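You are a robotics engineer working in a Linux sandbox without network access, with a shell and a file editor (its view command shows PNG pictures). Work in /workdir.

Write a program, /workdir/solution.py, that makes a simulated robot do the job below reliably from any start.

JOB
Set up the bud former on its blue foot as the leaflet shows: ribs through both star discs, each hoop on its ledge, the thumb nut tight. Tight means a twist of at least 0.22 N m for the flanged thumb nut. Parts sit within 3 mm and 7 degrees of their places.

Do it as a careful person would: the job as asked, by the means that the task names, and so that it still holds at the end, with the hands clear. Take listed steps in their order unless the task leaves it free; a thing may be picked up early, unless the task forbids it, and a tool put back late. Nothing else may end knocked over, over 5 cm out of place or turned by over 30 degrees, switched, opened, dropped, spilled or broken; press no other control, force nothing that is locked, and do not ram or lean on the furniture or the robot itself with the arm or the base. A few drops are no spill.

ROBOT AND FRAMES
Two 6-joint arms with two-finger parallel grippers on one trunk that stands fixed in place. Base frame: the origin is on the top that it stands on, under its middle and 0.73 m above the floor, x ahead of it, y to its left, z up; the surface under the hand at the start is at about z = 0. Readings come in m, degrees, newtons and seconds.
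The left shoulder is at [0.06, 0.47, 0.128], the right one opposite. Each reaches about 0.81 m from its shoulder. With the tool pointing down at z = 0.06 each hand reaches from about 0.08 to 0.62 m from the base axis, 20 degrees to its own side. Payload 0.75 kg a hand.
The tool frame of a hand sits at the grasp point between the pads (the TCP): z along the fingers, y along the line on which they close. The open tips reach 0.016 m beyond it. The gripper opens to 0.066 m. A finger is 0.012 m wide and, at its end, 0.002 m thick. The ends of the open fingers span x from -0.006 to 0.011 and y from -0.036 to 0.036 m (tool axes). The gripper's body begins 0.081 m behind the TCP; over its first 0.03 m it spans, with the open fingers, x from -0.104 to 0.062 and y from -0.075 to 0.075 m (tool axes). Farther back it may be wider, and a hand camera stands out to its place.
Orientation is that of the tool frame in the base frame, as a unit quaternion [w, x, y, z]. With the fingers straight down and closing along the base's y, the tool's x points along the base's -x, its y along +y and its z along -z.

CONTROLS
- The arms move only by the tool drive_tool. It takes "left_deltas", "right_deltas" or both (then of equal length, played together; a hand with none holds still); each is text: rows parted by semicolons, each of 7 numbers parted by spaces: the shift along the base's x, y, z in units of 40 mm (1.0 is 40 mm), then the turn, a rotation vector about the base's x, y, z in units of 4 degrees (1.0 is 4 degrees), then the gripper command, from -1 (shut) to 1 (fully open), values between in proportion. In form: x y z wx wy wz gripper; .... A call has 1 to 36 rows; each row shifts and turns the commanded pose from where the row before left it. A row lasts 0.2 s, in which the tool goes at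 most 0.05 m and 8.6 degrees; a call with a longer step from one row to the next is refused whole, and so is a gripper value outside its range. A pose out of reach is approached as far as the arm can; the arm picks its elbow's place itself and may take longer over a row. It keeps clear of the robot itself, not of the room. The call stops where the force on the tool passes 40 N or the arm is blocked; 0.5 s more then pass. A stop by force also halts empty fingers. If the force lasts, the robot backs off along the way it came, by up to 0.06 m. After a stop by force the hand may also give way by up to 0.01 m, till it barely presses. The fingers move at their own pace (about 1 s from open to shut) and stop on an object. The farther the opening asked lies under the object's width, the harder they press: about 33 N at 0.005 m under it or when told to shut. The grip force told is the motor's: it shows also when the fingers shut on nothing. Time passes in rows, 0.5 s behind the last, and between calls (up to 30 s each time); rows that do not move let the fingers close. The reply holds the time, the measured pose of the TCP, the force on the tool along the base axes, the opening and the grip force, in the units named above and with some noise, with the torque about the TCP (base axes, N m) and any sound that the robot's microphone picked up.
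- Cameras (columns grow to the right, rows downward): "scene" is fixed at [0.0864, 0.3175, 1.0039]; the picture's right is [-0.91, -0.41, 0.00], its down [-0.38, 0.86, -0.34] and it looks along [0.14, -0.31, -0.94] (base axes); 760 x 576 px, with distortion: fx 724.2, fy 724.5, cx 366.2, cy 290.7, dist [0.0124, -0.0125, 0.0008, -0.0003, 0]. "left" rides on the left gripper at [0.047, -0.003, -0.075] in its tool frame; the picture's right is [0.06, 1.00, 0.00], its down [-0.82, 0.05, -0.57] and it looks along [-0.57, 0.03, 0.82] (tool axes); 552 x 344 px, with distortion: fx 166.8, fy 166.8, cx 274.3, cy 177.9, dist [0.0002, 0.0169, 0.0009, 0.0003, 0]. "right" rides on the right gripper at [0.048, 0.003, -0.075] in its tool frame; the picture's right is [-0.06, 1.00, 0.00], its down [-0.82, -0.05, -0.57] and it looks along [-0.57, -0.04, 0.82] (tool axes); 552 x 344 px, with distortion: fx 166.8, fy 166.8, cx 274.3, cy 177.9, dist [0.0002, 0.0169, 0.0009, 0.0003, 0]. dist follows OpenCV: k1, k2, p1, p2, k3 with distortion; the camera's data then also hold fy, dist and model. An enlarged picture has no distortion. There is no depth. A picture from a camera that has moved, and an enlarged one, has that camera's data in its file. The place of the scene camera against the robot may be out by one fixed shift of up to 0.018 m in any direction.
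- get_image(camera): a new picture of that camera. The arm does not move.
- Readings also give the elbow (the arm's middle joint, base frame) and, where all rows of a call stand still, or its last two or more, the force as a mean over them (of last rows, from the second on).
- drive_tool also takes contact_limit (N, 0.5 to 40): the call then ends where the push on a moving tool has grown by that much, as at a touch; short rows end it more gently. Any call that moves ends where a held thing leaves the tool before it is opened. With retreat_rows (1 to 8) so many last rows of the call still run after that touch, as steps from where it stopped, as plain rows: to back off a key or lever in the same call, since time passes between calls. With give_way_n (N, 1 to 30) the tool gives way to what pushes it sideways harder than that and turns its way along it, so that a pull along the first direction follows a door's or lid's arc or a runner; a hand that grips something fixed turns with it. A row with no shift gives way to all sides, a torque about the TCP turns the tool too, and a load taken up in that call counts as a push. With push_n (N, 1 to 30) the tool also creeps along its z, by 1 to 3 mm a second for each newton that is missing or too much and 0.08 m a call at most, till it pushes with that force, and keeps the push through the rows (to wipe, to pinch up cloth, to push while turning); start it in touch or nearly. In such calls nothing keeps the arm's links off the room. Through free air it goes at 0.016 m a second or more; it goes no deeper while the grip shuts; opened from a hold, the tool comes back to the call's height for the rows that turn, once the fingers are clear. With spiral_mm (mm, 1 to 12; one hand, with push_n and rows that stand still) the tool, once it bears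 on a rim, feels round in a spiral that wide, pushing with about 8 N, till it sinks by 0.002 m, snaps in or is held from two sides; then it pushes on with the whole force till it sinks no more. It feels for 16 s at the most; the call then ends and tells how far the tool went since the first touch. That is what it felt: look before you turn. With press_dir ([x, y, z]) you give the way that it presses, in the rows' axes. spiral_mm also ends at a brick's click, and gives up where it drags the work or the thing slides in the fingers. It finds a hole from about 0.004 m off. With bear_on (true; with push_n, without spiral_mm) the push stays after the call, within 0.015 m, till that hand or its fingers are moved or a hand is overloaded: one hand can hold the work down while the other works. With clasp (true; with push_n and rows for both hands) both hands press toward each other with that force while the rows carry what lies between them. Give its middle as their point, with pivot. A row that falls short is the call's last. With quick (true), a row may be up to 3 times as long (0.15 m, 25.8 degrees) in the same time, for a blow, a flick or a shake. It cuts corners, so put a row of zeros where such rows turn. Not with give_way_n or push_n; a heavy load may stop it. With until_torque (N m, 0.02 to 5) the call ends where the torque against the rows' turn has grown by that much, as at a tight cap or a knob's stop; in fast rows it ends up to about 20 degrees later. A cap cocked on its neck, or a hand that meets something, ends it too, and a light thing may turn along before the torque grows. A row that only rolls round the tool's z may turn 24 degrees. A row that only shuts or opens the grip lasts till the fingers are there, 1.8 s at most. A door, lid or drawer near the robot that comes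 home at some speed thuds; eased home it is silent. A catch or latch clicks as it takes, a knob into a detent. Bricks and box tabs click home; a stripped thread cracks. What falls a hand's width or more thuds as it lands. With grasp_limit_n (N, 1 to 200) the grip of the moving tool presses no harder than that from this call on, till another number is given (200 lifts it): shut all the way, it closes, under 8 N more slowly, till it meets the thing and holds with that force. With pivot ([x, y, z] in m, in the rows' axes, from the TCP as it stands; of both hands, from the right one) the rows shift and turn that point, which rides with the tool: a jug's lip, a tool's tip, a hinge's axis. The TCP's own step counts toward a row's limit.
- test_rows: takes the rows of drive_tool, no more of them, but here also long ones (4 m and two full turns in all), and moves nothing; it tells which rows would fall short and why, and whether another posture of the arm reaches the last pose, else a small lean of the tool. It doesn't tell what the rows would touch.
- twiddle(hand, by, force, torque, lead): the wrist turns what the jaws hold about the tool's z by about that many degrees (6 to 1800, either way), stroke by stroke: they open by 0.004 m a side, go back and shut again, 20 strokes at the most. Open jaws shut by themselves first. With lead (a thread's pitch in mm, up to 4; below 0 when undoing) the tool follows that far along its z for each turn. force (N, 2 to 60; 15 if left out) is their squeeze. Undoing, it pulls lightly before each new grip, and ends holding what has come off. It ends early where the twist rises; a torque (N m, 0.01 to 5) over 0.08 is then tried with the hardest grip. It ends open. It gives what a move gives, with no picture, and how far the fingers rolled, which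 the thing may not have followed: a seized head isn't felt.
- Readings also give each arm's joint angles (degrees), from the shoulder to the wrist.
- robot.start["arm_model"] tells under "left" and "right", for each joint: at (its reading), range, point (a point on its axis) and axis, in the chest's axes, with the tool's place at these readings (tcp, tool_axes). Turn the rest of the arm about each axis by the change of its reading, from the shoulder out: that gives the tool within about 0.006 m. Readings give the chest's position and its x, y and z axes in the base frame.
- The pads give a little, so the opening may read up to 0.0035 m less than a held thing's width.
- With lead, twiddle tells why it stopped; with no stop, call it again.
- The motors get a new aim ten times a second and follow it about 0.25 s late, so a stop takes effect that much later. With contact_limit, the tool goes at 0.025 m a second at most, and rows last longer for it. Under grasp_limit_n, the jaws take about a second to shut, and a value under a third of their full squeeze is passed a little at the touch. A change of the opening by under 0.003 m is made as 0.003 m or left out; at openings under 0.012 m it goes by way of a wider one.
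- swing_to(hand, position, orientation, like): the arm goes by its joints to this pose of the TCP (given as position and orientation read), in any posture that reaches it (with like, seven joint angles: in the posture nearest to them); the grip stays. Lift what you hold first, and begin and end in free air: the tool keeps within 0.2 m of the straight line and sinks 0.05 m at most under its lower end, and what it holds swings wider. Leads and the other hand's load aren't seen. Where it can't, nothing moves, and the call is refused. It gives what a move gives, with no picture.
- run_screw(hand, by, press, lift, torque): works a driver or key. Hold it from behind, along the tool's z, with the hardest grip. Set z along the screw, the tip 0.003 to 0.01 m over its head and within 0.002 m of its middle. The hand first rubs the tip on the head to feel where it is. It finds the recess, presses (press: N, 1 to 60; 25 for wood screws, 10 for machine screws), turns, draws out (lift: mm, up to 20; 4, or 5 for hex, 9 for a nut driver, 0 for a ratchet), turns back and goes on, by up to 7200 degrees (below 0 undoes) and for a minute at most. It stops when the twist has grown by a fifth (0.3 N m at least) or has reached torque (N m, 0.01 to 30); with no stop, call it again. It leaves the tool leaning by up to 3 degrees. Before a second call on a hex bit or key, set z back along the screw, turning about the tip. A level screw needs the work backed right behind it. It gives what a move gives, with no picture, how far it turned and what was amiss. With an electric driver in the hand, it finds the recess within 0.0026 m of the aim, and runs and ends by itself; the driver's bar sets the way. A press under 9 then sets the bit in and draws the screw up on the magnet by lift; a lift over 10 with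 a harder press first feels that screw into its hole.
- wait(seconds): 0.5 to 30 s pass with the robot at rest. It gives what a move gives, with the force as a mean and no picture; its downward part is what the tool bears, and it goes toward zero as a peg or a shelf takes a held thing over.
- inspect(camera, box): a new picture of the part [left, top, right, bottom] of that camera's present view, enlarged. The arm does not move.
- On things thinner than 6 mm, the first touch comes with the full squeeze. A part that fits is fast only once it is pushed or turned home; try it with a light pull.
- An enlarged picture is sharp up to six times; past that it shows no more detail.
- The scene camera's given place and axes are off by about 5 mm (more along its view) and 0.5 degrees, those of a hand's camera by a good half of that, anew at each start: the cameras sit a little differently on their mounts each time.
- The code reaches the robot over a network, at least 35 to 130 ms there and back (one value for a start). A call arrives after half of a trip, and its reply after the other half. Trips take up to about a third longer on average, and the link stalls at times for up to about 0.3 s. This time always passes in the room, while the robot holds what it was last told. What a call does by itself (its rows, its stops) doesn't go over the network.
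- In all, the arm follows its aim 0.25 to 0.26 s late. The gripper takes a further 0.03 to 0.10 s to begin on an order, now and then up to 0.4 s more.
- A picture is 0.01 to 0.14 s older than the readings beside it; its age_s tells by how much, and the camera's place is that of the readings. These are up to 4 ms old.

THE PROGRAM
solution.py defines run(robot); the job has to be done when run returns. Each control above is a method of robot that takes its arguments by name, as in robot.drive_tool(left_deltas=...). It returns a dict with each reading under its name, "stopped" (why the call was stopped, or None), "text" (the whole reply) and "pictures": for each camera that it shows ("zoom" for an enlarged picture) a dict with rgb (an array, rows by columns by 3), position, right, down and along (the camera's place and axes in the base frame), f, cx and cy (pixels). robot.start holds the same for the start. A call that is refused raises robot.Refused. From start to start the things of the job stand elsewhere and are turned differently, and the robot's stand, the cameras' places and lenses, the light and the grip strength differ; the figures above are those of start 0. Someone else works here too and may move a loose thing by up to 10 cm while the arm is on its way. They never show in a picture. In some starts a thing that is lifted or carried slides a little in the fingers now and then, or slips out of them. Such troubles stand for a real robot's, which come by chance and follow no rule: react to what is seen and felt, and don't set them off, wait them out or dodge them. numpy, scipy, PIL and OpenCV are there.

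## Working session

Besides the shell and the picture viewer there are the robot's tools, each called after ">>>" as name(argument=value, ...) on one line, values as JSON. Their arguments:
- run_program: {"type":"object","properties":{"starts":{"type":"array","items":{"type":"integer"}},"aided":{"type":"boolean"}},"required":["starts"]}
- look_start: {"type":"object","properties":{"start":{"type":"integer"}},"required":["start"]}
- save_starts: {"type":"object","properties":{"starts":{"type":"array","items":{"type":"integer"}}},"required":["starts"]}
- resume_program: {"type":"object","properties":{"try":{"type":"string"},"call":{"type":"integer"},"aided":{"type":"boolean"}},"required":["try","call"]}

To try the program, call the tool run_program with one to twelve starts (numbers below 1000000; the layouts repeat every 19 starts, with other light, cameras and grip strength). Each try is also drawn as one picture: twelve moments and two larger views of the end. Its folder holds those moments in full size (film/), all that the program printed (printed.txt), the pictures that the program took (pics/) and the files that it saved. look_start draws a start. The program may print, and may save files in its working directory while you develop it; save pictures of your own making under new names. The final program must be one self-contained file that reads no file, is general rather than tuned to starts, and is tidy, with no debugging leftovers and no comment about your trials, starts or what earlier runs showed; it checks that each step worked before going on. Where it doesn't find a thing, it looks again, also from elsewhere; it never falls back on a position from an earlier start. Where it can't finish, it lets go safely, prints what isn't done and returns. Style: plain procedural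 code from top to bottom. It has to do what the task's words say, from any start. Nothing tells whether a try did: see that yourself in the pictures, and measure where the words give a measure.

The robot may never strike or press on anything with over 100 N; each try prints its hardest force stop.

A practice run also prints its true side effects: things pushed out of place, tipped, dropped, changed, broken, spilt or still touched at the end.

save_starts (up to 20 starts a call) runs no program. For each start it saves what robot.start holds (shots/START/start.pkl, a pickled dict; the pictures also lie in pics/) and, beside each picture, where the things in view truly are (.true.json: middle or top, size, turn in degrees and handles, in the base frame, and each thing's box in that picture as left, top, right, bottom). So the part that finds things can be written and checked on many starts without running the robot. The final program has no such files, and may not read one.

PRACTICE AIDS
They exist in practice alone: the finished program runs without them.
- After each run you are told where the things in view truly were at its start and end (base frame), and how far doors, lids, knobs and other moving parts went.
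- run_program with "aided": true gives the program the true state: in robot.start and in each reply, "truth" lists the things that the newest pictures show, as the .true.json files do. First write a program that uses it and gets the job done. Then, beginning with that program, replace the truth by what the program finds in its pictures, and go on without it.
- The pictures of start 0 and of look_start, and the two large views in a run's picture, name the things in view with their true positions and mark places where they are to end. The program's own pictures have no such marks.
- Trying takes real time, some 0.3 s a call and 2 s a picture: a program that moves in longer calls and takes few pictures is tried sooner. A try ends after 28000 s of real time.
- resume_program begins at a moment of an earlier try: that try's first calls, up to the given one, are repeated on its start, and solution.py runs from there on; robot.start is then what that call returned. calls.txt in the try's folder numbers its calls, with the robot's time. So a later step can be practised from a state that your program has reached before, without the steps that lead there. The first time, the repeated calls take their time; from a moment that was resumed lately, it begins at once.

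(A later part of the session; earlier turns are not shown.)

```bash
cd /workdir && cat src/e_move.py src/f_look.py
```

```text
# ---------------------------------------------------------------- moving the arms

class Trouble(Exception):
    """A step did not come out as it should."""


def other(hand):
    return "right" if hand == "left" else "left"


def read_pose(hand):
    w, x, y, z = state["readings"][hand + "_orientation"]
    return pose(np.array(state["readings"][hand + "_position"]) * 1000, Rotation.from_quat([x, y, z, w]).as_rotvec(degrees=True))


def joints_now(hand):
    return joints_for(arms[hand], read_pose(hand))


def tool_pose(hand):
    return tool_at(arms[hand], joints_now(hand))


def opening_now(hand):
    return state["readings"][hand + "_grip_width"] * 1000


def play(hand, steps, **options):
    """Drive the hand by the steps, one row each."""
    arm = arms[hand]
    for first in range(0, len(steps), 36):
        rows = ["%.5f %.5f %.5f %.5f %.5f %.5f %.3f" % (*s[:3] / 40, *s[3:] / 4, arm["grip"]) for s in steps[first:first + 36]]
        reply = state["robot"].drive_tool(**{hand + "_deltas": "; ".join(rows)}, **options)
        state["readings"].update(reply)
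        if reply["stopped"]:
            forget_aim(hand)
            raise Trouble(f"the {hand} hand was stopped: {reply['stopped']}")


def drive(hand, path, **options):
    """Command the motors through the joint angles of the path, in steps as fine as the rows can be."""
    arm, steps = arms[hand], []
    if min(q[2] for q in path) < min(6, joints_now(hand)[2] - 2):
        raise Trouble(f"the {hand} arm does not reach that far")
    for q in path:
        T = links(arm, q)[1]
        whole = gap(arm["aim"], T)
        for left in range(int(max(norm(whole[:3]) / 45, norm(whole[3:]) / 8)) + 1, 0, -1):
            steps.append(np.round(gap(arm["aim"], T) / left / ROW_GRAIN) * ROW_GRAIN)
            arm["aim"] = nudged(arm["aim"], steps[-1])
    play(hand, steps, **options)


def lag(q, way):
    """How far each motor trails its command in a posture while it turns that way, by weight and by friction."""
    load = leverage(q)
    sag = SAG * (load + (0, 0.85 * load[2], 0, 0, 0, 0))
    return sag + way * FRICTION * (1 + 0.55 * np.abs(sag))


def forget_aim(hand):
    """Where the command is not known, take it that the arm rests just behind it."""
    q = joints_now(hand)
    arms[hand].update(aim=links(arms[hand], q + lag(q, 0))[1], doubt=AIM_DOUBT)


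def correct_aim(hand, goal, moved):
    """After a move in free air, what the moving joints missed tells where the command really is."""
    arm, q = arms[hand], joints_now(hand)
    miss, T = (q - goal)[moved], links(arm, q)[1]
    H = np.transpose([10 * (joints_for(arm, pose(d[:3]) @ T @ pose(turn=d[3:])) - q) for d in np.eye(6) / 10])[moved]
    P = arm["doubt"] + 0.001 * AIM_DOUBT
    gain = P @ H.T @ np.linalg.inv(H @ P @ H.T + (0.04 + max(np.abs(miss).max() - 1, 0) ** 2) * np.eye(len(H)))
    fix = gain @ miss
    arm.update(aim=pose(fix[:3]) @ arm["aim"] @ pose(turn=fix[3:]), doubt=P - gain @ H @ P)


def follow(hand, path, free=True):
    """Follow the path and come to rest at its end. Each joint is led by as much as it trails its command."""
    ways, before = np.clip(np.diff(path, axis=0) / 0.025, -1, 1), joints_now(hand)
    rows = [q + lag(q, way) for q, way in zip(path[1:], ways)]
    drive(hand, rows + [rows[-1]] * 2 + [path[-1] + lag(path[-1], 0)])
    moved = (np.abs(ways[-4:].mean(0)) == 1) & (np.abs(joints_now(hand) - before) > 0.5)
    if free and moved.any():
        correct_aim(hand, path[-1], moved)


def line(hand, A, B, pace):
    step = gap(A, B)
    count = int(max(norm(step[:3]) / pace, norm(step[3:]) / 3)) + 1
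    return [joints_to(arms[hand], eased(arms[hand], nudged(A, step * k / count), 1.5)) for k in range(count + 1)]


def glide(hand, T, pace=6, free=True):
    """Move the tool straight to T by pace millimetres a row."""
    follow(hand, line(hand, tool_pose(hand), T, pace), free)


def land(hand, T, within, back, point=(0, 0, 0)):
    """Glide to T. The joints stick in short moves, so after a miss at the given point of the tool, go back and return."""
    for tries_left in range(5, -1, -1):
        glide(hand, T, 3)
        miss = apply(inv(T) @ tool_pose(hand), point) - point
        log("land", miss, gap(T, tool_pose(hand))[3:])
        if (np.abs(miss) < within).all() or not tries_left:
            return
        glide(hand, back, 4, False)


def set_jaws(hand, opening):
    arms[hand]["grip"] = np.clip(2 * opening / FULL_OPENING - 1, -1, 1)
    play(hand, [np.zeros(6)])


def body_of(name):
    return KINDS[things[name]["kind"]]["body"]


def part_pose(hand):
    return tool_pose(hand) @ arms[hand]["hold"]


def on_foot(T):
    return things["foot"]["T"] @ T


def bodies(without=()):
    """Shape and pose of each part whose place is known, those in a hand included."""
    for hand, arm in arms.items():
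        if arm["load"]:
            things[arm["load"]]["T"] = part_pose(hand)
    for thing in things.values():
        if thing["seat"] is not None:
            thing["T"] = on_foot(thing["seat"])
    return [(body_of(name), t["T"]) for name, t in things.items() if t["T"] is not None and name not in without]


def obstacles(hand, without=(), other_hand=True):
    """Points on all that the hand must not touch."""
    solid = [*bodies([*without, arms[hand]["load"]]), *fixtures.values()]
    if other_hand:
        solid += solids(arms[other(hand)], joints_now(other(hand)), opening_now(other(hand)))
    return np.vstack([apply(T, body["skin"]) for body, T in solid])


def room(hand, q, cloud):
    """The clearance of the hand and its load in a posture."""
    arm = arms[hand]
    load = [(KINDS[things[arm["load"]]["kind"]]["carried"], tool_at(arm, q) @ arm["hold"])] if arm["load"] else []
    return clearance(load + solids(arm, q, opening_now(hand)), cloud)


def spaced(arm, stops, pace):
    """Joint angles through the stops, about pace millimetres apart at the hand."""
    path = [stops[0]]
    for a, b in zip(stops, stops[1:]):
        places = [tool_at(arm, q) for q in np.linspace(a, b, 5)]
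        steps = np.array([gap(A, B) for A, B in zip(places, places[1:])])
        length = max(norm(steps[:, :3]).sum(), 4 * norm(steps[:, 3:]).sum(), 4 * np.abs(b - a).max())
        path += list(np.linspace(a, b, int(length / pace) + 2)[1:])
    return path


def raised(arm, q, shift):
    """A posture with the hand shifted as far as the arm reaches."""
    T = pose(shift) @ tool_at(arm, q)
    wrist = T[:3, 3] - arm["hand"] * T[:3, 2] - arm["shoulder"]
    high = joints_to(arm, pose(unit(wrist) * min(0, 590 - norm(wrist))) @ T)
    high[5] = q[5] + wrap(high[5] - q[5])
    return np.clip(high, LOWEST + 1, HIGHEST - 1)


def route(hand, goal):
    """Postures on a way to the goal that keeps clear of everything. Branches grow from both ends, upward at first."""
    arm, start, cloud = arms[hand], joints_now(hand), obstacles(hand)
    ends = [(room(hand, q, cloud), tool_at(arm, q)) for q in (start, goal)]

    def clear(q, margin):
        away = [(space, gap(T, tool_at(arm, q))) for space, T in ends]
        needed = min(margin, *[space - 1.5 + 0.12 * max(norm(d[:3]) + norm(d[3:]) - 20, 0) for space, d in away])
        return (strain(arm, np.clip(q, LOWEST, HIGHEST)) < np.inf or np.abs(q - start).max() < 8) and room(hand, q, cloud) >= needed

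    def joined(a, b, margin):
        return all(clear(q, margin) for q in chance.permutation(spaced(arm, [a, b], 12)))

    for margin in (20, 12, 7):
        trees = [[start]], [[goal]]
        for k in range(240):
            tree, branch = trees[k % 2], trees[k % 2][0]
            if k < 12:
                q = raised(arm, branch[0], (0, 0, (0, 30, 60, 100, 150, 200)[k // 2]))
            else:
                branch = tree[chance.integers(len(tree))]
                twisted = branch[-1] + chance.normal(0, (0, 0, 0, 8, 8, 15)) * (k // 2 % 3)
                q = raised(arm, twisted, chance.uniform((-70, -70, 0), (70, 70, 110)))
            if joined(branch[-1], q, margin):
                tree.append(branch + [q] * (k > 1))
                for far in sorted(trees[1 - k % 2], key=lambda b: norm(b[-1] - q))[:7]:
                    if joined(q, far[-1], margin):
                        return (tree[-1] + far[::-1])[::-1 if k % 2 else 1]
    raise Trouble(f"no free way for the {hand} hand")


def travel(hand, goal):
    """Go to a posture by a free way, slowly at its two ends."""
    path = spaced(arms[hand], route(hand, goal), 7)
    picked, k = [], 0
    while k < len(path) - 1:
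        picked.append(path[k])
        k += min(4, 1 + min(k, len(path) - k - 1) // 5)
    follow(hand, picked + [goal])
    if np.abs(joints_now(hand) - goal).max() > 1.5:
        forget_aim(hand)


def park(hand):
    """Bring the hand to rest high above its own side of the table."""
    arm = arms[hand]
    goal = joints_to(arm, pose(arm["shoulder"] + (290, 0, 120), (0, 165, 0)))
    if np.abs(goal - joints_now(hand)).max() > 5:
        travel(hand, goal)


# ---------------------------------------------------------------- cameras and calibration

def eye_pose(arm, q, cal):
    return links(arm, q + joint_errors(cal, q))[1] @ pose(cal[6:9], cal[9:12]) @ arm["mount"]


def picture(camera, points, margin=0):
    """A new view, enlarged to the points and a margin of millimetres round them."""
    whole = dict(state["lenses"][camera])
    if camera in arms:
        whole["T"] = eye_pose(arms[camera], joints_now(camera), arms[camera]["cal"])
    size = np.array(whole["rgb"].shape[1::-1])
    points = np.vstack([np.array(points) + margin * s * whole["T"][:3, k] for s in (-1, 1) for k in (0, 1)])
    uv = np.clip(project(whole, points), 0, size)
    span = np.round(size * np.clip((np.ptp(uv, axis=0) / size).max(), 1 / 6, 1))
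    corner = np.clip(np.round((uv.min(0) + uv.max(0) - span) / 2), 0, size - span)
    state["readings"].update(state["robot"].inspect(camera=camera, box=[int(v) for v in [*corner, *corner + span]]))
    view = dict(make_view(state["readings"]["pictures"]["zoom"]), T=whole["T"])
    view["fingers"] = [b for hand in arms for b in solids(arms[hand], joints_now(hand), opening_now(hand))[:2 if hand == camera else 4]]
    if camera in arms:
        view.update(q=joints_now(camera), T=eye_pose(arms[camera], joints_now(camera), arms[camera]["cal"]))
    return view


def sight_fingers(hand):
    """Note where the camera sees the point between its own fingertips."""
    arm, T = arms[hand], tool_pose(hand)
    view = dict(picture(hand, apply(T, block(-15, 15, -45, 45, -10, 18))), fingers=())
    parts = [(body, pose((0, side * (opening_now(hand) + 1) / 2, 0))) for side, body in FINGERS.items()]
    T, share, _ = match(view, parts, [T], 40, (3, 3, 3, 0.3, 0.3, 0.3))
    log("tips", share, apply(inv(tool_pose(hand)) @ T, FINGERTIPS) - FINGERTIPS)
    if share > 0.75:
        arm["tips"].append(apply(arm["mount"] @ inv(view["T"]) @ T, FINGERTIPS))


def calibrate(hand, view, T, cov):
    """Add a sighting of the foot, and fit both arms' calibration and the foot's place to all sightings so far."""
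    cov = cov + np.diag(np.square([0.3, 0.3, 0.3, 0.08, 0.08, 0.08]))
    state["sightings"].append((hand, view["q"], inv(view["T"]) @ T, np.linalg.cholesky(np.linalg.inv(cov)).T))
    spread = np.tile([3, 1, 1, 4, 3, 3, 3, 3, 3, 0.3, 0.3, 0.3, 0.4, 0.4, 0.4, 0.6], 2)
    F = things["foot"]["T"]

    def misses(x):
        foot, cal = pose((x[32], x[33], 0), (0, 0, x[34])), dict(zip(arms, (x[:16], x[16:32])))
        each = [weight @ gap(foot, eye_pose(arms[h], q, cal[h]) @ seen) for h, q, seen, weight in state["sightings"]]
        each += [2 * (apply(pose(cal[h][6:9], cal[h][9:12]), tips) - FINGERTIPS) for h in arms for tips in arms[h]["tips"]]
        return np.concatenate([x[:32] / spread, (x[32:34] - F[:2, 3]) / 100] + [m / (1 + m @ m / 25) ** 0.25 for m in each])

    x = least_squares(misses, np.r_[arms["left"]["cal"], arms["right"]["cal"], F[:2, 3], azimuth(F[:3, 0])], max_nfev=8).x
    arms["left"]["cal"], arms["right"]["cal"], things["foot"]["T"] = x[:16], x[16:32], pose((x[32], x[33], 0), (0, 0, x[34]))
    view["T"] = eye_pose(arms[hand], view["q"], arms[hand]["cal"])
    log("cal", hand, len(state["sightings"]), x[32:], gap(things["foot"]["T"], view["T"] @ state["sightings"][-1][2]), arms[hand]["cal"])


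def gazing(arm, target, distance, turn, tilt, roll=0):
    """The tool's pose whose camera looks at the target: turned from the arm's own side, tilted from above, and rolled."""
    gaze = spin(azimuth(target - arm["shoulder"]) + turn) @ pose(turn=(0, 180 - tilt, 0)) @ spin(roll)
    return pose(target) @ gaze @ pose((0, 0, -distance), (0, 10, 0)) @ pose(-arm["mount"][:3, 3])


def vantage(hand, target, distance, turn=0, tilt=40, roll=0):
    """A free posture whose camera looks at the target about as asked."""
    arm, cloud, options = arms[hand], obstacles(hand), []
    for far, a, b in product((1, 1.15, 1.3), range(-60, 61, 20), (-20, -10, 0, 10, 20, 30)):
        q = joints_to(arm, gazing(arm, target, far * distance, turn + a, tilt + b, roll))
        options.append((strain(arm, q) + 8 * (far - 1) + abs(a) / 30 + abs(b) / 15, q))
    for cost, q in sorted(options, key=cheapness):
        if cost < np.inf and room(hand, q, cloud) > 25:
            return q
    raise Trouble(f"the {hand} hand finds no place to look from")


def table_grid(spacing):
    """Places on that part of the table where the parts of the kit may lie."""
    back = fixtures["leaflet"][1][0, 3]
    return np.array([(x, y, 0) for x in np.arange(spacing / 2, back + 40, spacing) for y in np.arange(spacing / 2 - 320, 520, spacing)])


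def sight_foot_roughly(hand):
    """The first sighting, while the hand's true direction is unknown: the foot is the large blue patch."""
    F = things["foot"]["T"]
    view = picture(hand, [F[:3, 3]], 170)
    red, green, blue = cv2.GaussianBlur(view["rgb"], (0, 0), 2).astype(np.float32).transpose(2, 0, 1)
    mask = ((blue > 1.25 * red + 5) & (blue > green)).astype(np.float32)
    places = table_grid(6)
    plate = np.array([(x, y, PLATE_TOP) for r in (30, 50, 68) for x, y in circle(r, 12)])
    cover = sample(mask, project(view, places[:, None] + plate)).mean(1)
    place = places[cover >= 0.9 * cover.max()].mean(0)
    poses = [pose(place + far * unit(place - view["T"][:3, 3]), (0, 0, azimuth(F[:3, 0]) + a))
             for far in (-30, -15, 0, 15, 30) for a in range(-20, 21, 5)]
    T, share, _ = match(view, [(body_of("foot"), SAME)], poses, 25, (20, 20, 20, 5, 5, 5), keep=6)
    if not state["sightings"] and cover.max() > 0.3:
        things["foot"]["T"] = pose(place, (0, 0, azimuth(T[:3, 0])))
    return view, T, share


def calibrate_hand(hand):
    """Look at the foot from several sides, since the readings are off by some degrees. Returns the views."""
    foot, views = [(body_of("foot"), SAME)], []
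    set_jaws(hand, FULL_OPENING)
    for turn, tilt, roll in 2 * [(0, 30, 0), (45, 40, 0), (45, 40, 45), (0, 60, 0), (-45, 40, -45), (-45, 40, 0), (0, 30, 60), (0, 30, -60)]:
        F = things["foot"]["T"]
        travel(hand, vantage(hand, F[:3, 3] + 50 * Z, 290 if views else 400, turn, tilt, roll))
        sight_fingers(hand)
        if views:
            view = picture(hand, [F[:3, 3] + 10 * Z, F[:3, 3] + 110 * Z], 80)
            T, share, _ = match(view, foot, [F @ spin(a) for a in (-4, -2, 0, 2, 4)], 60, (12, 12, 12, 3, 3, 3), keep=5)
        else:
            view, T, share = sight_foot_roughly(hand)
        keep("cal", view, share=share, T=T)
        if share > 0.5:
            calibrate(hand, view, *fit([view], foot, T, (20, 20, 20, 5, 5, 5), (), (3, 2, 2))[::2])
            views.append(view)
        if len(views) == 7:
            return views
    raise Trouble(f"the {hand} camera does not find the foot")
```

```bash
cd /workdir && cat src/h_plan.py src/i_act.py
```

```text
# ---------------------------------------------------------------- choosing a hand and a grasp

HANDOVER_COST = 12


def jaws_for(width):
    return min(width + (10 if width < 10 else 14), FULL_OPENING)


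def seats(name):
    """The poses that a part may take next in the former, in the foot's frame, each with a cost."""
    kind = things[name]["kind"]
    height = pose((0, 0, SEAT_HEIGHTS[kind]))
    if kind in HOOPS:
        return [(0, height @ spin(a + 22.5)) for a in range(0, 360, 45)]
    if kind != "rib":
        return [(0, height @ S) for S in KINDS[kind]["turns"] if S[2, 2] > 0]
    # The far sockets are filled first, since the hands cannot reach them over other ribs.
    used = [azimuth(t["seat"][:3, 0]) for t in things.values() if t["kind"] == "rib" and t["seat"] is not None]
    free = [height @ spin(a) for a in range(0, 360, 45) if all(abs(wrap(a - b)) > 20 for b in used)]
    farthest = max(on_foot(S)[0, 0] for S in free)
    delay = 20 if farthest > 0.5 else 5
    return [(delay * (on_foot(S)[0, 0] < farthest - 0.2), S) for S in free if used or on_foot(S)[0, 0] == farthest]


def rib_pose(seat, out, side, up=20, lean=0, yaw=0):
    """A rib off its seat: outward, sideways and upward, leaning out and turned about its inner edge."""
    return on_foot(seat) @ pose((20 + out, side, up + 20), (0, lean, 0)) @ spin(yaw) @ pose((-20, 0, -20))


def hoop_pose(kind, T, angle):
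    """A hoop held at one side may droop. Moved on this arc about its far side at T, that side comes to rest there."""
    return T @ pose(2 * KINDS[kind]["radius"] * (heading(angle) - X)[[2, 0, 1]] + 1.5 * Y)


def way_in(kind, seat, drop, yaw=0):
    """Poses of a part on its way to its seat, or to where it is let go to slide down the rest of the way."""
    if kind == "rib":
        return [rib_pose(seat, 34, 0, 20, 4), rib_pose(seat, 22, -yaw / 5, 20, 4, yaw), rib_pose(seat, 0, 0), on_foot(seat)]
    if kind in HOOPS:
        angles = np.linspace(60, np.degrees(np.arcsin(max(drop, 4) / (2 * KINDS[kind]["radius"]))), 7)
        return [pose(15 * Z) @ hoop_pose(kind, on_foot(seat), 60)] + [hoop_pose(kind, on_foot(seat), a) for a in angles]
    return [pose((0, 0, z)) @ on_foot(seat) for z in np.linspace(ROD_TOP + 14 - seat[2, 3], drop, 5)]


def way_out(kind, T):
    """Poses of a part that is lifted from where it rests."""
    if kind in HOOPS:
        return [hoop_pose(kind, T, a) for a in (10, 20, 30, 40)] + [pose(z * Z) @ hoop_pose(kind, T, 40) for z in (20, 45)]
    return [pose(32 * Z) @ T]


def reach_lane(hand, P, width):
    """Poses of the tool with the jaws' opening, in to a grasp or back from it."""
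    return [(backed(arms[hand], P, far), jaws_for(width)) for far in (0, 50, 25, 12)]


def lane_strain(hand, lane):
    arm, total, first = arms[hand], 0, None
    for T, _ in lane:
        q = joints_to(arm, T)
        first = q if first is None else first
        total = max(total, strain(arm, q) if np.abs(q - first).max() < 60 else np.inf)
        if total == np.inf:
            break
    return total


def crowding(groups, cloud, needed=1):
    """What the lack of room costs for these groups of solids; endless where one of them touches the cloud."""
    least = 40
    for group in groups:
        least = min(least, clearance(group, cloud))
        if least < needed:
            return np.inf
    return 4 * np.exp(-least / 3)


def best_lane(hand, options, cloud):
    """The cheapest of the (cost, lane, result) options, with the arm's strain and the lack of room counted in.

    A part never sits in the fingers quite as planned, so a hand that already holds one makes do with less.
    """
    arm, best = arms[hand], (np.inf, None)
    for cost, lane, result in sorted(((c + lane_strain(hand, lane), lane, result) for c, lane, result in options), key=cheapness):
        if cost >= best[0]:
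            break
        groups = (solids(arm, joints_to(arm, T), gape) for T, gape in lane)
        best = min(best, (cost + crowding(groups, cloud, -1.5 if arm["load"] else 1), result), key=cheapness)
    return best


def best_pick(hand, name, G, width, cloud):
    """The cost of picking up the part with a grasp, and which of the part's own turns suits best."""
    kind, T = things[name]["kind"], things[name]["T"]
    return best_lane(hand, [(0, reach_lane(hand, T @ S @ G, width) + [(P @ G, width) for P in way_out(kind, T @ S)[::-2]], S)
                            for S in KINDS[kind]["turns"]], cloud)


def best_place(hand, name, G, width, cloud):
    """The cost of setting the part with a grasp, its seat, how far above that to let it go, and how to turn a rib."""
    kind, options = things[name]["kind"], []
    manners = {"rib": [(0, 10), (0, -10)], "nut": [(0, 0)]}.get(kind, [(drop, 0) for drop in (0, 8, 16, 24, 32, 44)])
    for cost, seat in seats(name):
        for drop, yaw in manners:
            way = [(eased(arms[hand], T @ G, 0 if k else 4), width) for k, T in enumerate(way_in(kind, seat, drop, yaw))]
            if lane_strain(hand, way[:1]) == np.inf:
                break
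            options.append((cost + (drop / 16) ** 2, reach_lane(hand, way[-1][0], width) + way, (seat, drop, yaw)))
    return best_lane(hand, options, cloud)


def placings(hand, name):
    """The part's grasps, each with its cost for setting the part with this hand; high where it cannot."""
    cloud = obstacles(hand, [name], False)
    return [(cost + min(best_place(hand, name, G, width, cloud)[0], 30 + chance.uniform(0, 5)), width, G)
            for cost, width, G in KINDS[things[name]["kind"]]["grasps"]]


def meeting_place(giver, name, first, second):
    """The cost and pose of the part in the air, where the giver and the other hand can both have their (grasp, width)."""
    hands = {giver: first, other(giver): second}
    across = unit(hands["right"][0][:3, 2] - hands["left"][0][:3, 2] + 1e-3)
    align = pose(turn=unit(np.cross(across, Y) + 1e-6) * np.degrees(np.arccos(across @ Y))) @ pose(-body_of(name)["middle"])
    options = []
    for _ in range(400):
        T = pose(chance.uniform((170, -200, 200), (400, 250, 330)), chance.normal(0, 20, 3)) @ pose(turn=chance.uniform(0, 360) * Y) @ align
        options.append((sum(lane_strain(hand, reach_lane(hand, T @ G, width)[:2]) for hand, (G, width) in hands.items()), T))
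    cloud = obstacles(giver, [name], False)
    for cost, T in sorted(options, key=cheapness):
        both = [solids(arms[hand], joints_to(arms[hand], T @ G), width) for hand, (G, width) in hands.items()]
        if cost < np.inf and clearance([*both[0], *both[1], (body_of(name), T)], cloud) > 30:
            return cost, T
    return np.inf, None


def opened_hand(P, width):
    """The hand's solids at a grasp and on the way to it."""
    return [hand_solids(P @ pose(-far * Z), jaws_for(width)) for far in (0, 25, 50, 12)]


def plan_handover(giver, name, G, width, takes):
    """The cost of passing a part held by a grasp to the other hand, where they meet, and which of the takes it uses."""
    aloft, options, best = pose((0, 0, 1000)), [], (np.inf, None)
    cloud = np.vstack([apply(T, body["skin"]) for group in opened_hand(aloft @ G, width)[:2] for body, T in group])
    for cost, take_width, take in sorted(takes, key=cheapness):
        for S in KINDS[things[name]["kind"]]["turns"] if len(options) < 12 else ():
            tight = 3 * crowding(opened_hand(aloft @ S @ take, take_width), cloud)
            options += [(cost + tight, S, take, take_width)] if tight < 4 else []
    for cost, S, take, take_width in sorted(options, key=cheapness):
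        if cost + 1 < best[0]:
            meeting, T = meeting_place(giver, name, (G, width), (S @ take, take_width))
            best = min(best, (cost + meeting, (T, S, take, take_width)), key=cheapness)
    return best


def plan_pick(name, whim):
    """Which hand takes the part and how, if any can. After a mishap, whim brings other choices into play."""
    grasps = sorted(((c + chance.uniform(0, whim), w, G) for c, w, G in KINDS[things[name]["kind"]]["grasps"]), key=cheapness)
    clouds, picks, best = {hand: obstacles(hand, [name], False) for hand in arms}, [], (np.inf, None)
    for (cost, width, G), hand in product(grasps, arms):
        picking, turn = best_pick(hand, name, G, width, clouds[hand]) if cost < best[0] else (np.inf, None)
        if cost + picking < best[0]:
            picks.append((cost + picking, (hand, name, turn, G, width)))
            best = min(best, (cost + picking + best_place(hand, name, G, width, clouds[hand])[0], picks[-1][1]), key=cheapness)
    takes = {hand: placings(other(hand), name) for hand in arms} if best[0] > HANDOVER_COST + 3 else {}
    for cost, (hand, _, turn, G, width) in sorted(picks, key=cheapness) if takes else ():
        if cost + HANDOVER_COST + min(takes[hand], key=cheapness)[0] + 1 < best[0]:
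            cost += HANDOVER_COST + plan_handover(hand, name, G, width, takes[hand])[0]
            best = min(best, (cost, (hand, name, turn, G, width)), key=cheapness)
    log("PLAN", name, best[0], best[1] and (best[1][0], best[1][4], round(180 - tilt_of(best[1][3])), best[1][3][:3, 3]))
    return best[1]


# ---------------------------------------------------------------- taking and holding parts

PADS = pose((2.5, 0, 10))


def look_at(camera, name, poses, margin):
    return picture(camera, np.vstack([apply(T, KINDS[things[name]["kind"]]["hull"]["corners"]) for T in poses]), margin)


def sight(view, name, poses, doubt, spread):
    """Look for a part within doubt millimetres of one of the poses. Returns its pose and how well the view shows it."""
    reach = doubt * view["f"][0] / max(apply(inv(view["T"]), apply(poses[0], body_of(name)["middle"]))[2], 40)
    T, share, _ = match(view, [(body_of(name), SAME)], poses, min(reach, 90), spread, bodies([name]))
    keep("sight", view, name=name, T=T, share=share)
    return T, share


def assembly():
    """The foot and the parts on it, in the foot's frame."""
    return [(body_of("foot"), SAME)] + [(body_of(n), t["seat"]) for n, t in things.items() if t["seat"] is not None]


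def foot_in(view):
    """Where a view shows the foot with the parts on it, if it does."""
    F = levelled(things["foot"]["T"])
    loose = bodies(["foot"] + [n for n, t in things.items() if t["seat"] is not None])
    T, share, _ = match(view, assembly(), [F], 40, (3, 3, 2, 0.4, 0.4, 0.7), loose)
    log("foot", share, gap(things["foot"]["T"], T))
    keep("foot", view, name="foot", T=T, share=share)
    return T if share > 0.4 else None


def sight_foot(hand, points, needed=True):
    """Take the foot's place as this hand's camera sees it from here, so that the arm's own errors cancel."""
    view = picture(hand, apply(things["foot"]["T"], points), 10)
    F = foot_in(view)
    if F is not None:
        things["foot"]["T"] = F
    elif needed:
        raise Trouble("the foot is not where it was")
    return view


def side_views(name, T):
    """The observing hand's view of a part at the former, if it has one, set right by where it shows the foot."""
    if state["observer"] is None:
        return []
    view = look_at(state["observer"], name, [T], 15)
    F = foot_in(view)
    return [] if F is None else [dict(view, T=on_foot(inv(F)) @ view["T"])]


def sight_in_all(views, name, poses, doubt, spread):
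    """Look for a part in the last of the views and fit it to them all, unless they bear out the first pose better."""
    seeds = poses[0], sight(views[-1], name, poses, doubt, spread)[0]
    return max((fit(views, [(body_of(name), SAME)], T, spread, bodies([name]), (5, 3, 2))[:2] for T in seeds), key=lambda f: f[1])


def holding(hand):
    return max(arms[hand]["width"] - 5, 1) < opening_now(hand) < arms[hand]["width"] + 3


def check_hold(hand):
    """Measure how the part sits in the fingers. It may have slid, or swung about the pads."""
    arm, name, before, pads = arms[hand], arms[hand]["load"], part_pose(hand), tool_pose(hand) @ PADS
    if not holding(hand):
        raise Trouble(f"the {name} has slipped in the fingers")
    if name in HOOPS:
        return
    axes = np.kron(np.eye(2), pads[:3, :3])
    axes[:3, 3:] = np.radians(np.cross(pads[:3, :3].T, before[:3, 3] - pads[:3, 3])).T
    spread = axes @ np.diag(np.square([1, 0.7, 1, 1.2, 2, 1.2])) @ axes.T
    best, best_share = before, 0
    for swing, doubt, enough in ((0, 2, 0.8), (6, 9 if state["observer"] else 2, 0.65), (39, 12, 0)):
        poses = [pads @ pose(turn=a * Y) @ inv(pads) @ before for a in sorted(range(-swing, swing + 1, 3), key=abs)]
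        if swing != 6:
            views = [look_at(hand, name, poses, doubt + 8)] + side_views(name, before)
        T, share = sight_in_all(views, name, poses, doubt, spread)
        log("hold", swing, share, gap(SAME, inv(pads) @ T @ inv(before) @ pads), opening_now(hand))
        if share > best_share + 0.06:
            best, best_share = T, share
        if best_share > enough:
            break
    if best_share < 0.4:
        raise Trouble(f"the camera does not make out the {name} in the fingers")
    arm["hold"] = inv(tool_pose(hand)) @ best


def sight_rack(hand, name):
    """A rib seen edge on tells little of its place, so go by the whole rack. It may lean either way in its socket."""
    T, group = things[name]["T"], [n for n in ["rack", *racked()] if not missing([n])]
    parts = [(body_of(n), inv(T) @ things[n]["T"]) for n in group]
    T = match(look_at(hand, name, [T], 25), parts, [T], 50, (5, 5, 2, 0.7, 0.7, 1), bodies(group))[0]
    return [T @ pose(turn=lean * X) for lean in (0, -3.6, 3.6)]


def take(hand, name, turn, G, width):
    """Close the fingers on a part, guided by the hand's camera."""
    arm, T = arms[hand], things[name]["T"] @ turn
    arm["width"] = width
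    set_jaws(hand, jaws_for(width))
    travel(hand, joints_to(arm, backed(arm, T @ G, 50)))
    poses, doubt = (sight_rack(hand, name), 1.5) if name in racked() else ([T], 10)
    for back, within in ((18, 3), (0, (0.9, 1, 1.8) if "disc" in name else (1.3, 1.8, 1.8))):
        view = look_at(hand, name, poses, doubt + 7)
        sideways = 2.5 if arms[other(hand)]["load"] else doubt
        T, share = sight(view, name, poses, doubt, (sideways, sideways, 2, 0.7, 0.7, 2))
        log("see", name, share, gap(things[name]["T"] @ turn, T), gap(poses[0], T)[:3])
        if share < 0.55:
            let_go(hand)
            lose(name)
            raise Trouble(f"the {name} is not where it was")
        things[name]["T"], poses, doubt = T, [T], min(doubt, 3)
        land(hand, backed(arm, T @ G, back), within, backed(arm, T @ G, back + 9), PADS[:3, 3])
    set_jaws(hand, 0)
    log("shut", opening_now(hand), state["readings"][hand + "_finger_force"], gap(tool_pose(hand), T @ G))
    things[name]["touched"] = True
    if not holding(hand):
        let_go(hand)
        lose(name)
        raise Trouble(f"the fingers missed the {name}")
    hold = inv(tool_pose(hand)) @ squared([view], things[name]["kind"], T)
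    hold[1, 3] += inv(G)[1, 3] - hold[1, 3]
    arm.update(load=name, hold=hold)


def let_go(hand):
    """Ease off, open the fingers and draw them back."""
    arm = arms[hand]
    if arm["load"]:
        things[arm["load"]]["T"], arm["load"] = part_pose(hand), None
    follow(hand, [joints_now(hand)] * 2, False)
    set_jaws(hand, jaws_for(arm["width"]))
    glide(hand, backed(arm, tool_pose(hand), 45), 4, False)


def carry(hand, poses, pace):
    """Bring the held part straight through the poses."""
    stops = [tool_pose(hand)] + [T @ inv(arms[hand]["hold"]) for T in poses]
    follow(hand, [joints_now(hand)] + [q for A, B in zip(stops, stops[1:]) for q in line(hand, A, B, pace)[1:]], False)


def lift_clear(hand):
    """Lift the held part out of whatever it stands in, the former included."""
    name, T = arms[hand]["load"], part_pose(hand)
    x, y, z = apply(inv(things["foot"]["T"]), T[:3, 3])
    if name in RIBS and np.hypot(x, y) < 40 and z < 70:
        up = pose(max(PLATE_TOP + 20 - z, 0) * Z) @ T
        carry(hand, [up, up @ pose((42 - np.hypot(x, y), 0, 0))], 3)
    elif name not in RIBS + HOOPS and np.hypot(x, y) < 15 and z < ROD_TOP + 14:
        carry(hand, [pose((ROD_TOP + 14 - z) * Z) @ T], 4)
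    elif z < ROD_TOP:
        carry(hand, [P for P in way_out(things[name]["kind"], T) if P[2, 3] < ROD_TOP + 50], 4)


def pick(names, whim):
    """Pick up the first of the parts that a hand can take."""
    plan = next(filter(None, (plan_pick(name, whim) for name in names)), None)
    if plan is None:
        raise Trouble(f"no hand can take the {names[0]}")
    hand = plan[0]
    park(other(hand))
    take(*plan)
    lift_clear(hand)
    check_hold(hand)
    return hand


def hand_over(giver, meeting, turn, G, width):
    """Pass the held part to the other hand in the air."""
    arm, name, taker = arms[giver], arms[giver]["load"], other(giver)
    log("HANDOVER", name, giver, meeting[:3, 3])
    park(taker)
    travel(giver, joints_to(arm, meeting @ inv(arm["hold"])))
    check_hold(giver)
    things[name]["T"] = part_pose(giver)
    take(taker, name, turn, G, width)
    let_go(giver)
    check_hold(taker)
    park(giver)
    return taker


def put_down(hand):
    """Lower the held part, as it hangs, to a place on the table with room for it to tip over, and let it go."""
    arm, name, T = arms[hand], arms[hand]["load"], part_pose(hand)
    kind, cloud, options = things[name]["kind"], obstacles(hand), []
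    hull, G = KINDS[kind]["hull"], inv(arm["hold"])
    low = min(apply(P, body["corners"])[:, 2].min() for body, P in [(hull, T), *hand_solids(tool_pose(hand), FULL_OPENING)])
    for place, turn in product(table_grid(40), range(0, 360, 45)):
        P = pose(place + 2 * Z) @ spin(turn) @ pose(-np.r_[apply(T, hull["middle"])[:2], low]) @ T
        space = norm(cloud[::5] - place).min()
        if space > 60 and clearance([(hull, pose(30 * Z) @ P)], cloud + 30 * Z) > 25:
            lane = reach_lane(hand, P @ G, arm["width"]) + [(way_out(kind, P)[-1] @ G, arm["width"])]
            options.append((norm(place - T[:3, 3]) / 100 + max(150 - space, 0) / 8, lane, P))
    P = best_lane(hand, options, cloud)[1]
    if P is None:
        raise Trouble(f"there is no free place for the {name}")
    travel(hand, joints_to(arm, way_out(kind, P)[-1] @ G))
    carry(hand, way_out(kind, P)[-2::-1] + [P], 3)
    let_go(hand)
    lose(name)
```

```bash
cd /workdir && cat src/j_set.py src/k_run.py
```

```text
# ---------------------------------------------------------------- setting parts

TAB = np.array([33.0, 0, 0])
NUT_PITCH = 1.25
ROLL = np.eye(6)[5]


def post_observer(hand, seat, yaw):
    """A hand's camera sees its rib only edge on, so bring the other hand to where it sees most of it from the side."""
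    eye, S, name = other(hand), on_foot(seat), arms[hand]["load"]
    arm, target, best = arms[eye], apply(S, (30, 0, 50)), (0, None)
    work = [b for T in way_in("rib", seat, 0, yaw) for b in solids(arms[hand], joints_to(arms[hand], T @ inv(arms[hand]["hold"])), 16)]
    cloud = np.vstack([obstacles(eye, (), False)] + [apply(T, body["skin"]) for body, T in work])
    for turn, tilt in product(range(-90, 91, 15), (50, 65, 80)):
        q = joints_to(arm, gazing(arm, target, 300, turn, tilt))
        if strain(arm, q) < 3 and room(eye, q, cloud) > 30:
            view = dict(state["lenses"][eye], T=eye_pose(arm, q, arm["cal"]))
            points, _ = seen_edges(view, [(body_of(name), S @ pose((0, 0, 14)))], bodies([name]) + work[8:12])
            best = min(best, (-(points[:, 2] < 90).sum() * (0.3 + abs(unit(target - view["T"][:3, 3]) @ S[:3, 1])), q), key=cheapness)
    log("observer", best[0])
    if best[1] is not None:
        travel(eye, best[1])
        state["observer"] = eye


def land_part(hand, T, within, back, point=(0, 0, 0)):
    grasp_pose = inv(arms[hand]["hold"])
    land(hand, T @ grasp_pose, within, T @ pose(back) @ grasp_pose, apply(arms[hand]["hold"], point))


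def sway_about(hand, T, sway):
    """Circle the held part twice about the pose T, by shifts and turns in its own axes."""
    arm, t = arms[hand], np.linspace(0, 4 * np.pi, 21)
    swing = np.stack([np.cos(t), np.sin(t), 0 * t, np.sin(t / 2), 0 * t, np.sin(t / 2)], 1) * sway
    swing *= np.clip(4 - np.abs(2 * t / np.pi - 4), 0, 1)[:, None]
    tools = [T @ pose(s[:3], s[3:]) @ inv(arm["hold"]) for s in swing]
    follow(hand, [joints_now(hand)] + [joints_to(arm, eased(arm, P, 1.5)) for P in tools], False)


def feed(hand, goal, sway):
    """Push the held part down to the goal. Where it catches, sway it ever wider under a light push."""
    size, last, caught = 0.4, np.inf, np.inf
    for _ in range(40):
        left = part_pose(hand)[2, 3] - goal[2, 3]
        log("feed", left, gap(part_pose(hand), goal), np.array(state["readings"][hand + "_contact_force"]))
        if left < 2:
            return
        if last - left > 1.5:
            carry(hand, [pose(max(left - 8, -3) * Z) @ goal], 3)
        elif size < 4.5 or caught - left > 4:
            size, caught = 1.2 if caught - left > 4 else size + 0.8, left
            log("sway", size)
            sway_about(hand, pose((left - 8) * Z) @ goal, size * sway)
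        else:
            break
        last = left
    raise Trouble(f"the {arms[hand]['load']} does not go on")


def at_height(seat, z):
    return on_foot(pose((z - seat[2, 3]) * Z) @ seat)


def thread_on(hand, seat, drop):
    """Put the held part over the rod's tip and on down to just above its seat. The nut stays on the tip."""
    name = arms[hand]["load"]
    lowest = seat[2, 3] + max(drop, 2 if name == "nut" else 12)
    entry = max(SQUARE_TOP - 10, lowest)
    sight_foot(hand, rod(20, 90, ROD_TOP))
    land_part(hand, at_height(seat, ROD_TOP + 4), 1.5, 9 * Z)
    feed(hand, at_height(seat, entry), np.array([1, 1, 0, 0, 0, 1.2 if "disc" in name else 0]))
    for z in np.linspace(entry, lowest, int((entry - lowest + 10) / 20) + 1)[1:]:
        carry(hand, [at_height(seat, z)], 3)
        log("down", gap(part_pose(hand), at_height(seat, z)))
        if part_pose(hand)[2, 3] - z > 11:
            break
    check_hold(hand)


def lay_hoop(hand, seat, drop):
    """Lower the held hoop over the ribs, its far side first."""
    name = arms[hand]["load"]
    sight_foot(hand, rod(50, 90, ROD_TOP))
    carry(hand, way_in(name, seat, drop)[1:4], 4)
    sight_foot(hand, rod(60, 70, ROD_TOP))
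    land_part(hand, way_in(name, seat, drop)[3], 1.2, (0, -6, 7), KINDS[name]["radius"] * Y)
    carry(hand, way_in(name, seat, drop)[4:], 3)
    log("laid", gap(part_pose(hand), way_in(name, seat, drop)[-1]), opening_now(hand), np.array(state["readings"][hand + "_contact_force"]))
    keep("laid", picture("scene", [things["foot"]["T"][:3, 3] + 80 * Z], 130))


def rib_offset(hand, seat, point):
    return apply(inv(on_foot(seat)) @ part_pose(hand), point) - point


def enter_slot(hand, seat, disc, view, yaw):
    """Lead the rib's inner edge into a disc's slot: one corner first, swept across the slot's mouth."""
    radius, D = KINDS[disc]["body"]["corners"][:, 0].max(), things[disc]["T"]
    T, share = sight(view, disc, [D @ spin(a) for a in range(-4, 5)], 1, (0.3, 0.3, 0.3, 0.2, 0.2, 1))
    middle = np.radians(gap(D, T)[5]) * radius if share > 0.6 and len(pending("rib")) == 8 else 0
    edge = np.array([20, 0, SEAT_HEIGHTS[disc] - PLATE_TOP - 16])
    mouth, way = radius - 20 - 0.07 * (edge[2] - 20), np.sign(yaw)
    for side in middle + np.array([0, 1.5, -1.5, 3, -3]):
        sweep = [rib_pose(seat, mouth + out, side + way * across, 20, 4, yaw) for out, across in ((4, -2), (-1.5, -2), (-4.5, 3))]
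        land_part(hand, sweep[0], (2, 1, 3), 9 * X, edge)
        carry(hand, sweep[1:] + [rib_pose(seat, mouth - 7, side, 20, 4)], 1)
        check_hold(hand)
        log("entered", disc, side, way, radius - 20 - rib_offset(hand, seat, edge)[0])
        if rib_offset(hand, seat, edge)[0] < radius - 23:
            return
        carry(hand, [rib_pose(seat, mouth + 8, side, 20, 4)], 3)
    raise Trouble(f"the rib does not go into the {disc}")


def enter_socket(hand, seat):
    """Set the rib's tab down, each time where the socket is likeliest to be after the misses so far, till it sinks in."""
    grid = np.mgrid[-4:4.1:0.2, -3:3.1:0.2].reshape(2, -1).T
    odds, drift = np.exp(-0.5 * ((grid / (1.3, 0.9)) ** 2).sum(1)), np.zeros(2)
    for hop in range(12):
        out, side = max(grid, key=lambda g: odds @ np.exp(-norm(grid - g) ** 2)) - drift
        carry(hand, [rib_pose(seat, out, side, 16), rib_pose(seat, out, side, 3)], 2)
        if hop % 2 and rib_offset(hand, seat, TAB)[2] > 8:
            sway_about(hand, rib_pose(seat, out, side, 4), np.array([1.5, 1.5, 0, 0, 0, 0]))
        check_hold(hand)
        at = rib_offset(hand, seat, TAB)
        log("hop", hop, out, side, at)
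        if norm(at[:2]) > 8:
            break
        if at[2] < 8:
            carry(hand, [rib_pose(seat, *at[:2], -1)], 2)
            return
        drift += (at[:2] - (out, side) - drift) / 2
        odds *= 1 - 0.8 * np.exp(-0.5 * (norm(grid - at[:2]) / 0.5) ** 2)
        carry(hand, [rib_pose(seat, *at[:2], 19)], 3)
    raise Trouble("the rib does not go into its socket")


def slot_in(hand, seat, yaw):
    """Slide the held rib sideways into both discs' slots, and then down into its socket."""
    sight_foot(hand, rod(50, 14, 120))
    check_hold(hand)
    view = picture(hand, apply(on_foot(seat), block(0, 45, -25, 25, 36, 104)), 5)
    enter_slot(hand, seat, "wide disc", view, yaw)
    enter_slot(hand, seat, "narrow disc", view, yaw / 2)
    carry(hand, [rib_pose(seat, 1, 0)], 2)
    check_hold(hand)
    enter_socket(hand, seat)


def stuck_poses(name, seat):
    """Poses in which a part may hang on the former short of its seat, in the foot's frame."""
    if name in HOOPS:
        return [pose(z * Z) @ seat @ spin(a) @ pose(turn=tilt * X)
                for z, a, tilt in product((0, 15, 30), range(0, 360, 20), range(8, 60, 8))]
    return [pose(z * Z) @ seat for z in np.arange(-8 * (name == "nut"), 25 if name in RIBS else ROD_TOP + 1 - seat[2, 3], 4)]


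def confirm(hand, name, seat):
    """Look for a part that was let go on the former: on its seat, or stuck on the way there."""
    thing = things[name]
    for poses, doubt in (([seat], 4), ([seat, *stuck_poses(name, seat)], 10 if name in HOOPS else 4)):
        frame = rod(60, 50, ROD_TOP) if name in RIBS + HOOPS else rod(15, seat[2, 3] - 10, poses[-1][2, 3] + 40)
        thing["T"] = on_foot(seat) if len(poses) == 1 else None
        views = [sight_foot(hand, frame, False)] + side_views(name, on_foot(seat))
        T, share = sight_in_all(views, name, [on_foot(P) for P in poses], doubt, (2, 2, 3, 2, 2, 3))
        off = gap(on_foot(seat), T)
        log("SET", name, share, off)
        if share > 0.55 and norm(np.r_[off[:2], max(off[2], 0)]) < 3.5 and norm(off[3:5]) < 3.5:
            thing["seat"] = seat
            return
    if share > 0.55:
        thing["T"] = T


def set_part(hand, seat, drop, yaw):
    arm, name = arms[hand], arms[hand]["load"]
    log("PLACE", name, hand, "drop", drop, azimuth(on_foot(seat)[:3, 0]))
    state["last set"] = name, seat
    park(other(hand))
    travel(hand, joints_to(arm, eased(arm, way_in(things[name]["kind"], seat, 0)[0] @ inv(arm["hold"]), 4)))
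    try:
        if name in RIBS:
            post_observer(hand, seat, yaw)
            slot_in(hand, seat, yaw)
        else:
            check_hold(hand)
            (lay_hoop if name in HOOPS else thread_on)(hand, seat, drop)
    except Trouble as trouble:
        log("TROUBLE", trouble)
        if holding(hand):
            raise
    let_go(hand)
    lose(name)
    confirm(hand, name, seat)
    state["observer"] = None
    if things[name]["seat"] is None:
        raise Trouble(f"the {name} is not in its place")


def over_nut(hand, place, twist, back=0):
    """The tool's pose in which the wrist's twist alone turns the nut: upright, or as nearly so as the arm reaches."""
    arm, knob = arms[hand], place + 13 * Z
    for lean in np.arange(0, 8, 0.5):
        T = pose(knob) @ spin(azimuth(knob - arm["shoulder"])) @ pose(turn=(0, 180 - lean - back / 2, 0)) @ pose((0, 0, -10 - back))
        if joints_to(arm, T)[2] > 18:
            break
    return T @ spin(twist)


def twist_now(hand):
    """The torque with which the thing in the fingers resists being screwed on."""
    return -np.array(state["readings"][hand + "_torque"]) @ tool_pose(hand)[:3, 2]


def wring(hand):
    """Turn the nut on degree by degree, since the fingers slip off it under twice the twist asked for. Returns the twist."""
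    q, twists = joints_now(hand), [0, 0]
    for more in range(1, 10):
        drive(hand, [q + lag(q, ROLL) + more * ROLL] * 3)
        twists.append(twist_now(hand))
        if min(twists[-2:]) > 0.32:
            break
    log("twists", np.array(twists))
    return sorted(twists)[-2]


def screw_on(hand, place):
    """Turn the nut by three quarters of a turn, or till it bears and then a little more. Returns the twist reached."""
    end = joints_to(arms[hand], over_nut(hand, place - 0.75 * NUT_PITCH * Z, 135))
    for _ in range(30):
        path = np.linspace(joints_now(hand), end, int(abs(end[5] - joints_now(hand)[5]) / 2.6) + 1)
        if len(path) < 3:
            break
        try:
            drive(hand, [q + lag(q, ROLL) for q in path[1:37]], until_torque=0.12)
            log("turned", twist_now(hand), joints_now(hand) - path[:37][-1])
            if twist_now(hand) < 0.15:
                continue
        except Trouble as trouble:
            log("STOP", trouble, twist_now(hand))
            if not holding(hand):
                raise
        twist = wring(hand)
        if twist > 0.2:
            return twist
    return 0


def tighten():
    """Screw the nut down stroke by stroke, till it lies on the ribs and holds a twist well over the one asked for."""
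    nut, hand = things["nut"], nearest_hand(things["foot"]["T"][:3, 3])
    arm, height, twist = arms[hand], nut["seat"][2, 3], 0
    arm["width"] = 29
    park(other(hand))
    set_jaws(hand, jaws_for(29))
    travel(hand, joints_to(arm, over_nut(hand, on_foot(nut["seat"])[:3, 3], -135, 28)))
    for _ in range(24):
        seat, nut["seat"] = nut["seat"], None
        view = sight_foot(hand, rod(45, 110, 185), False)
        poses = [at_height(seat, z) @ spin(a) for z in np.arange(RIB_TOP, ROD_TOP, 3) for a in (0, 10, 20)]
        T, share = sight(view, "nut", poses, 3, (1, 1, 2, 1, 1, 5))
        log("NUT", share, gap(things["foot"]["T"], T))
        if share < 0.45:
            lose("nut")
            raise Trouble("the nut is not on the rod")
        before, height = height, np.clip(apply(inv(things["foot"]["T"]), T[:3, 3])[2], RIB_TOP, SEAT_HEIGHTS["nut"])
        nut["seat"] = pose((height - seat[2, 3]) * Z) @ seat
        if twist > 0.28 and min(before, height) < RIB_TOP + 3:
            return
        place = np.r_[T[:2, 3], on_foot(nut["seat"])[2, 3]]
        land(hand, over_nut(hand, place, -135), (1.5, 2, 2.5), over_nut(hand, place, -135, 12), PADS[:3, 3])
        set_jaws(hand, 0)
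        if not holding(hand):
            raise Trouble("the fingers missed the nut")
        twist = screw_on(hand, place)
        follow(hand, [joints_now(hand)] * 2, False)
        set_jaws(hand, jaws_for(29))
        follow(hand, list(np.linspace(joints_now(hand), joints_to(arm, over_nut(hand, place, -135)), 36)), False)
        glide(hand, over_nut(hand, place, -135, 20), 4, False)
    raise Trouble("the nut does not come tight")


# ---------------------------------------------------------------- the job

STEPS = ["short sleeve", "wide disc", "long sleeve", "narrow disc"] + 8 * ["rib"] + HOOPS + ["nut"]


def install(kind, mishaps):
    """Set one part of a kind, going on from however things are. A hand that cannot set its part passes it on."""
    hand = next((h for h in arms if arms[h]["load"]), None)
    if hand and mishaps % 3 == 0:
        put_down(hand)
    if not any(arm["load"] for arm in arms.values()):
        if mishaps or missing(pending(kind)) == pending(kind):
            find_again(pending(kind))
        names = sorted((name for name in pending(kind) if not missing([name])), key=lambda name: -things[name]["T"][0, 3])
        if not names:
            raise Trouble(f"the {kind} is nowhere to be seen")
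        hand = pick(np.roll(names, -(mishaps // 3)).tolist(), min(mishaps, 3))
    for _ in range(4):
        held = hand, arms[hand]["load"], inv(arms[hand]["hold"]), arms[hand]["width"]
        cost, placing = best_place(*held, obstacles(hand, (), False))
        passing, plan = plan_handover(*held, placings(other(hand), held[1])) if cost > HANDOVER_COST + 3 else (np.inf, None)
        if placing and cost < HANDOVER_COST + passing:
            return set_part(hand, *placing)
        if plan is None:
            break
        hand = hand_over(hand, *plan)
    raise Trouble(f"no hand can set the {kind}")


def draw_back():
    """Bring both hands into free air, each with its part if it still holds one."""
    state["observer"] = None
    for hand in sorted(arms, key=lambda h: arms[h]["load"] is not None):
        name = arms[hand]["load"]
        if name and holding(hand):
            lift_clear(hand)
        elif name or room(hand, joints_now(hand), obstacles(hand)) < 15:
            let_go(hand)
            if name:
                lose(name)


def do_step(kind, left, mishaps):
    """Do one step of the leaflet, with so many parts of its kind left. After a mishap the hands draw back first."""
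    if mishaps:
        draw_back()
        hand = min(arms, key=lambda h: (arms[h]["load"] is not None, h != nearest_hand(things["foot"]["T"][:3, 3])))
        find_foot(hand)
        if "last set" in state and missing(state["last set"][:1]):
            confirm(hand, *state["last set"])
    if len(pending(kind)) == left:
        install(kind, mishaps)
    if kind == "nut":
        tighten()


def stand_down(mishaps):
    """Put down whatever is still held and bring both hands clear."""
    draw_back()
    for hand in sorted(arms, reverse=mishaps % 2):
        if arms[hand]["load"]:
            put_down(hand)
        park(hand)


def persist(action, *details):
    """Go on trying an action, which is told the number of mishaps so far. Returns whether it worked in the end."""
    for mishaps in range(9):
        try:
            action(*details, mishaps)
            return True
        except (Trouble, state["robot"].Refused) as trouble:
            print(f"Mishap: {trouble}")
    return False


def run(robot):
    start_up(robot)
    steps = list(STEPS)
    if persist(survey):
        while steps and persist(do_step, steps[0], len(pending(steps[0]))):
            steps.pop(0)
            checkpoint(steps[:1])
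    if not persist(stand_down):
        steps.append("bringing the hands clear")
    print("Not done: " + ", ".join(steps) if steps else "The bud former is set up and its nut is tight.")
```

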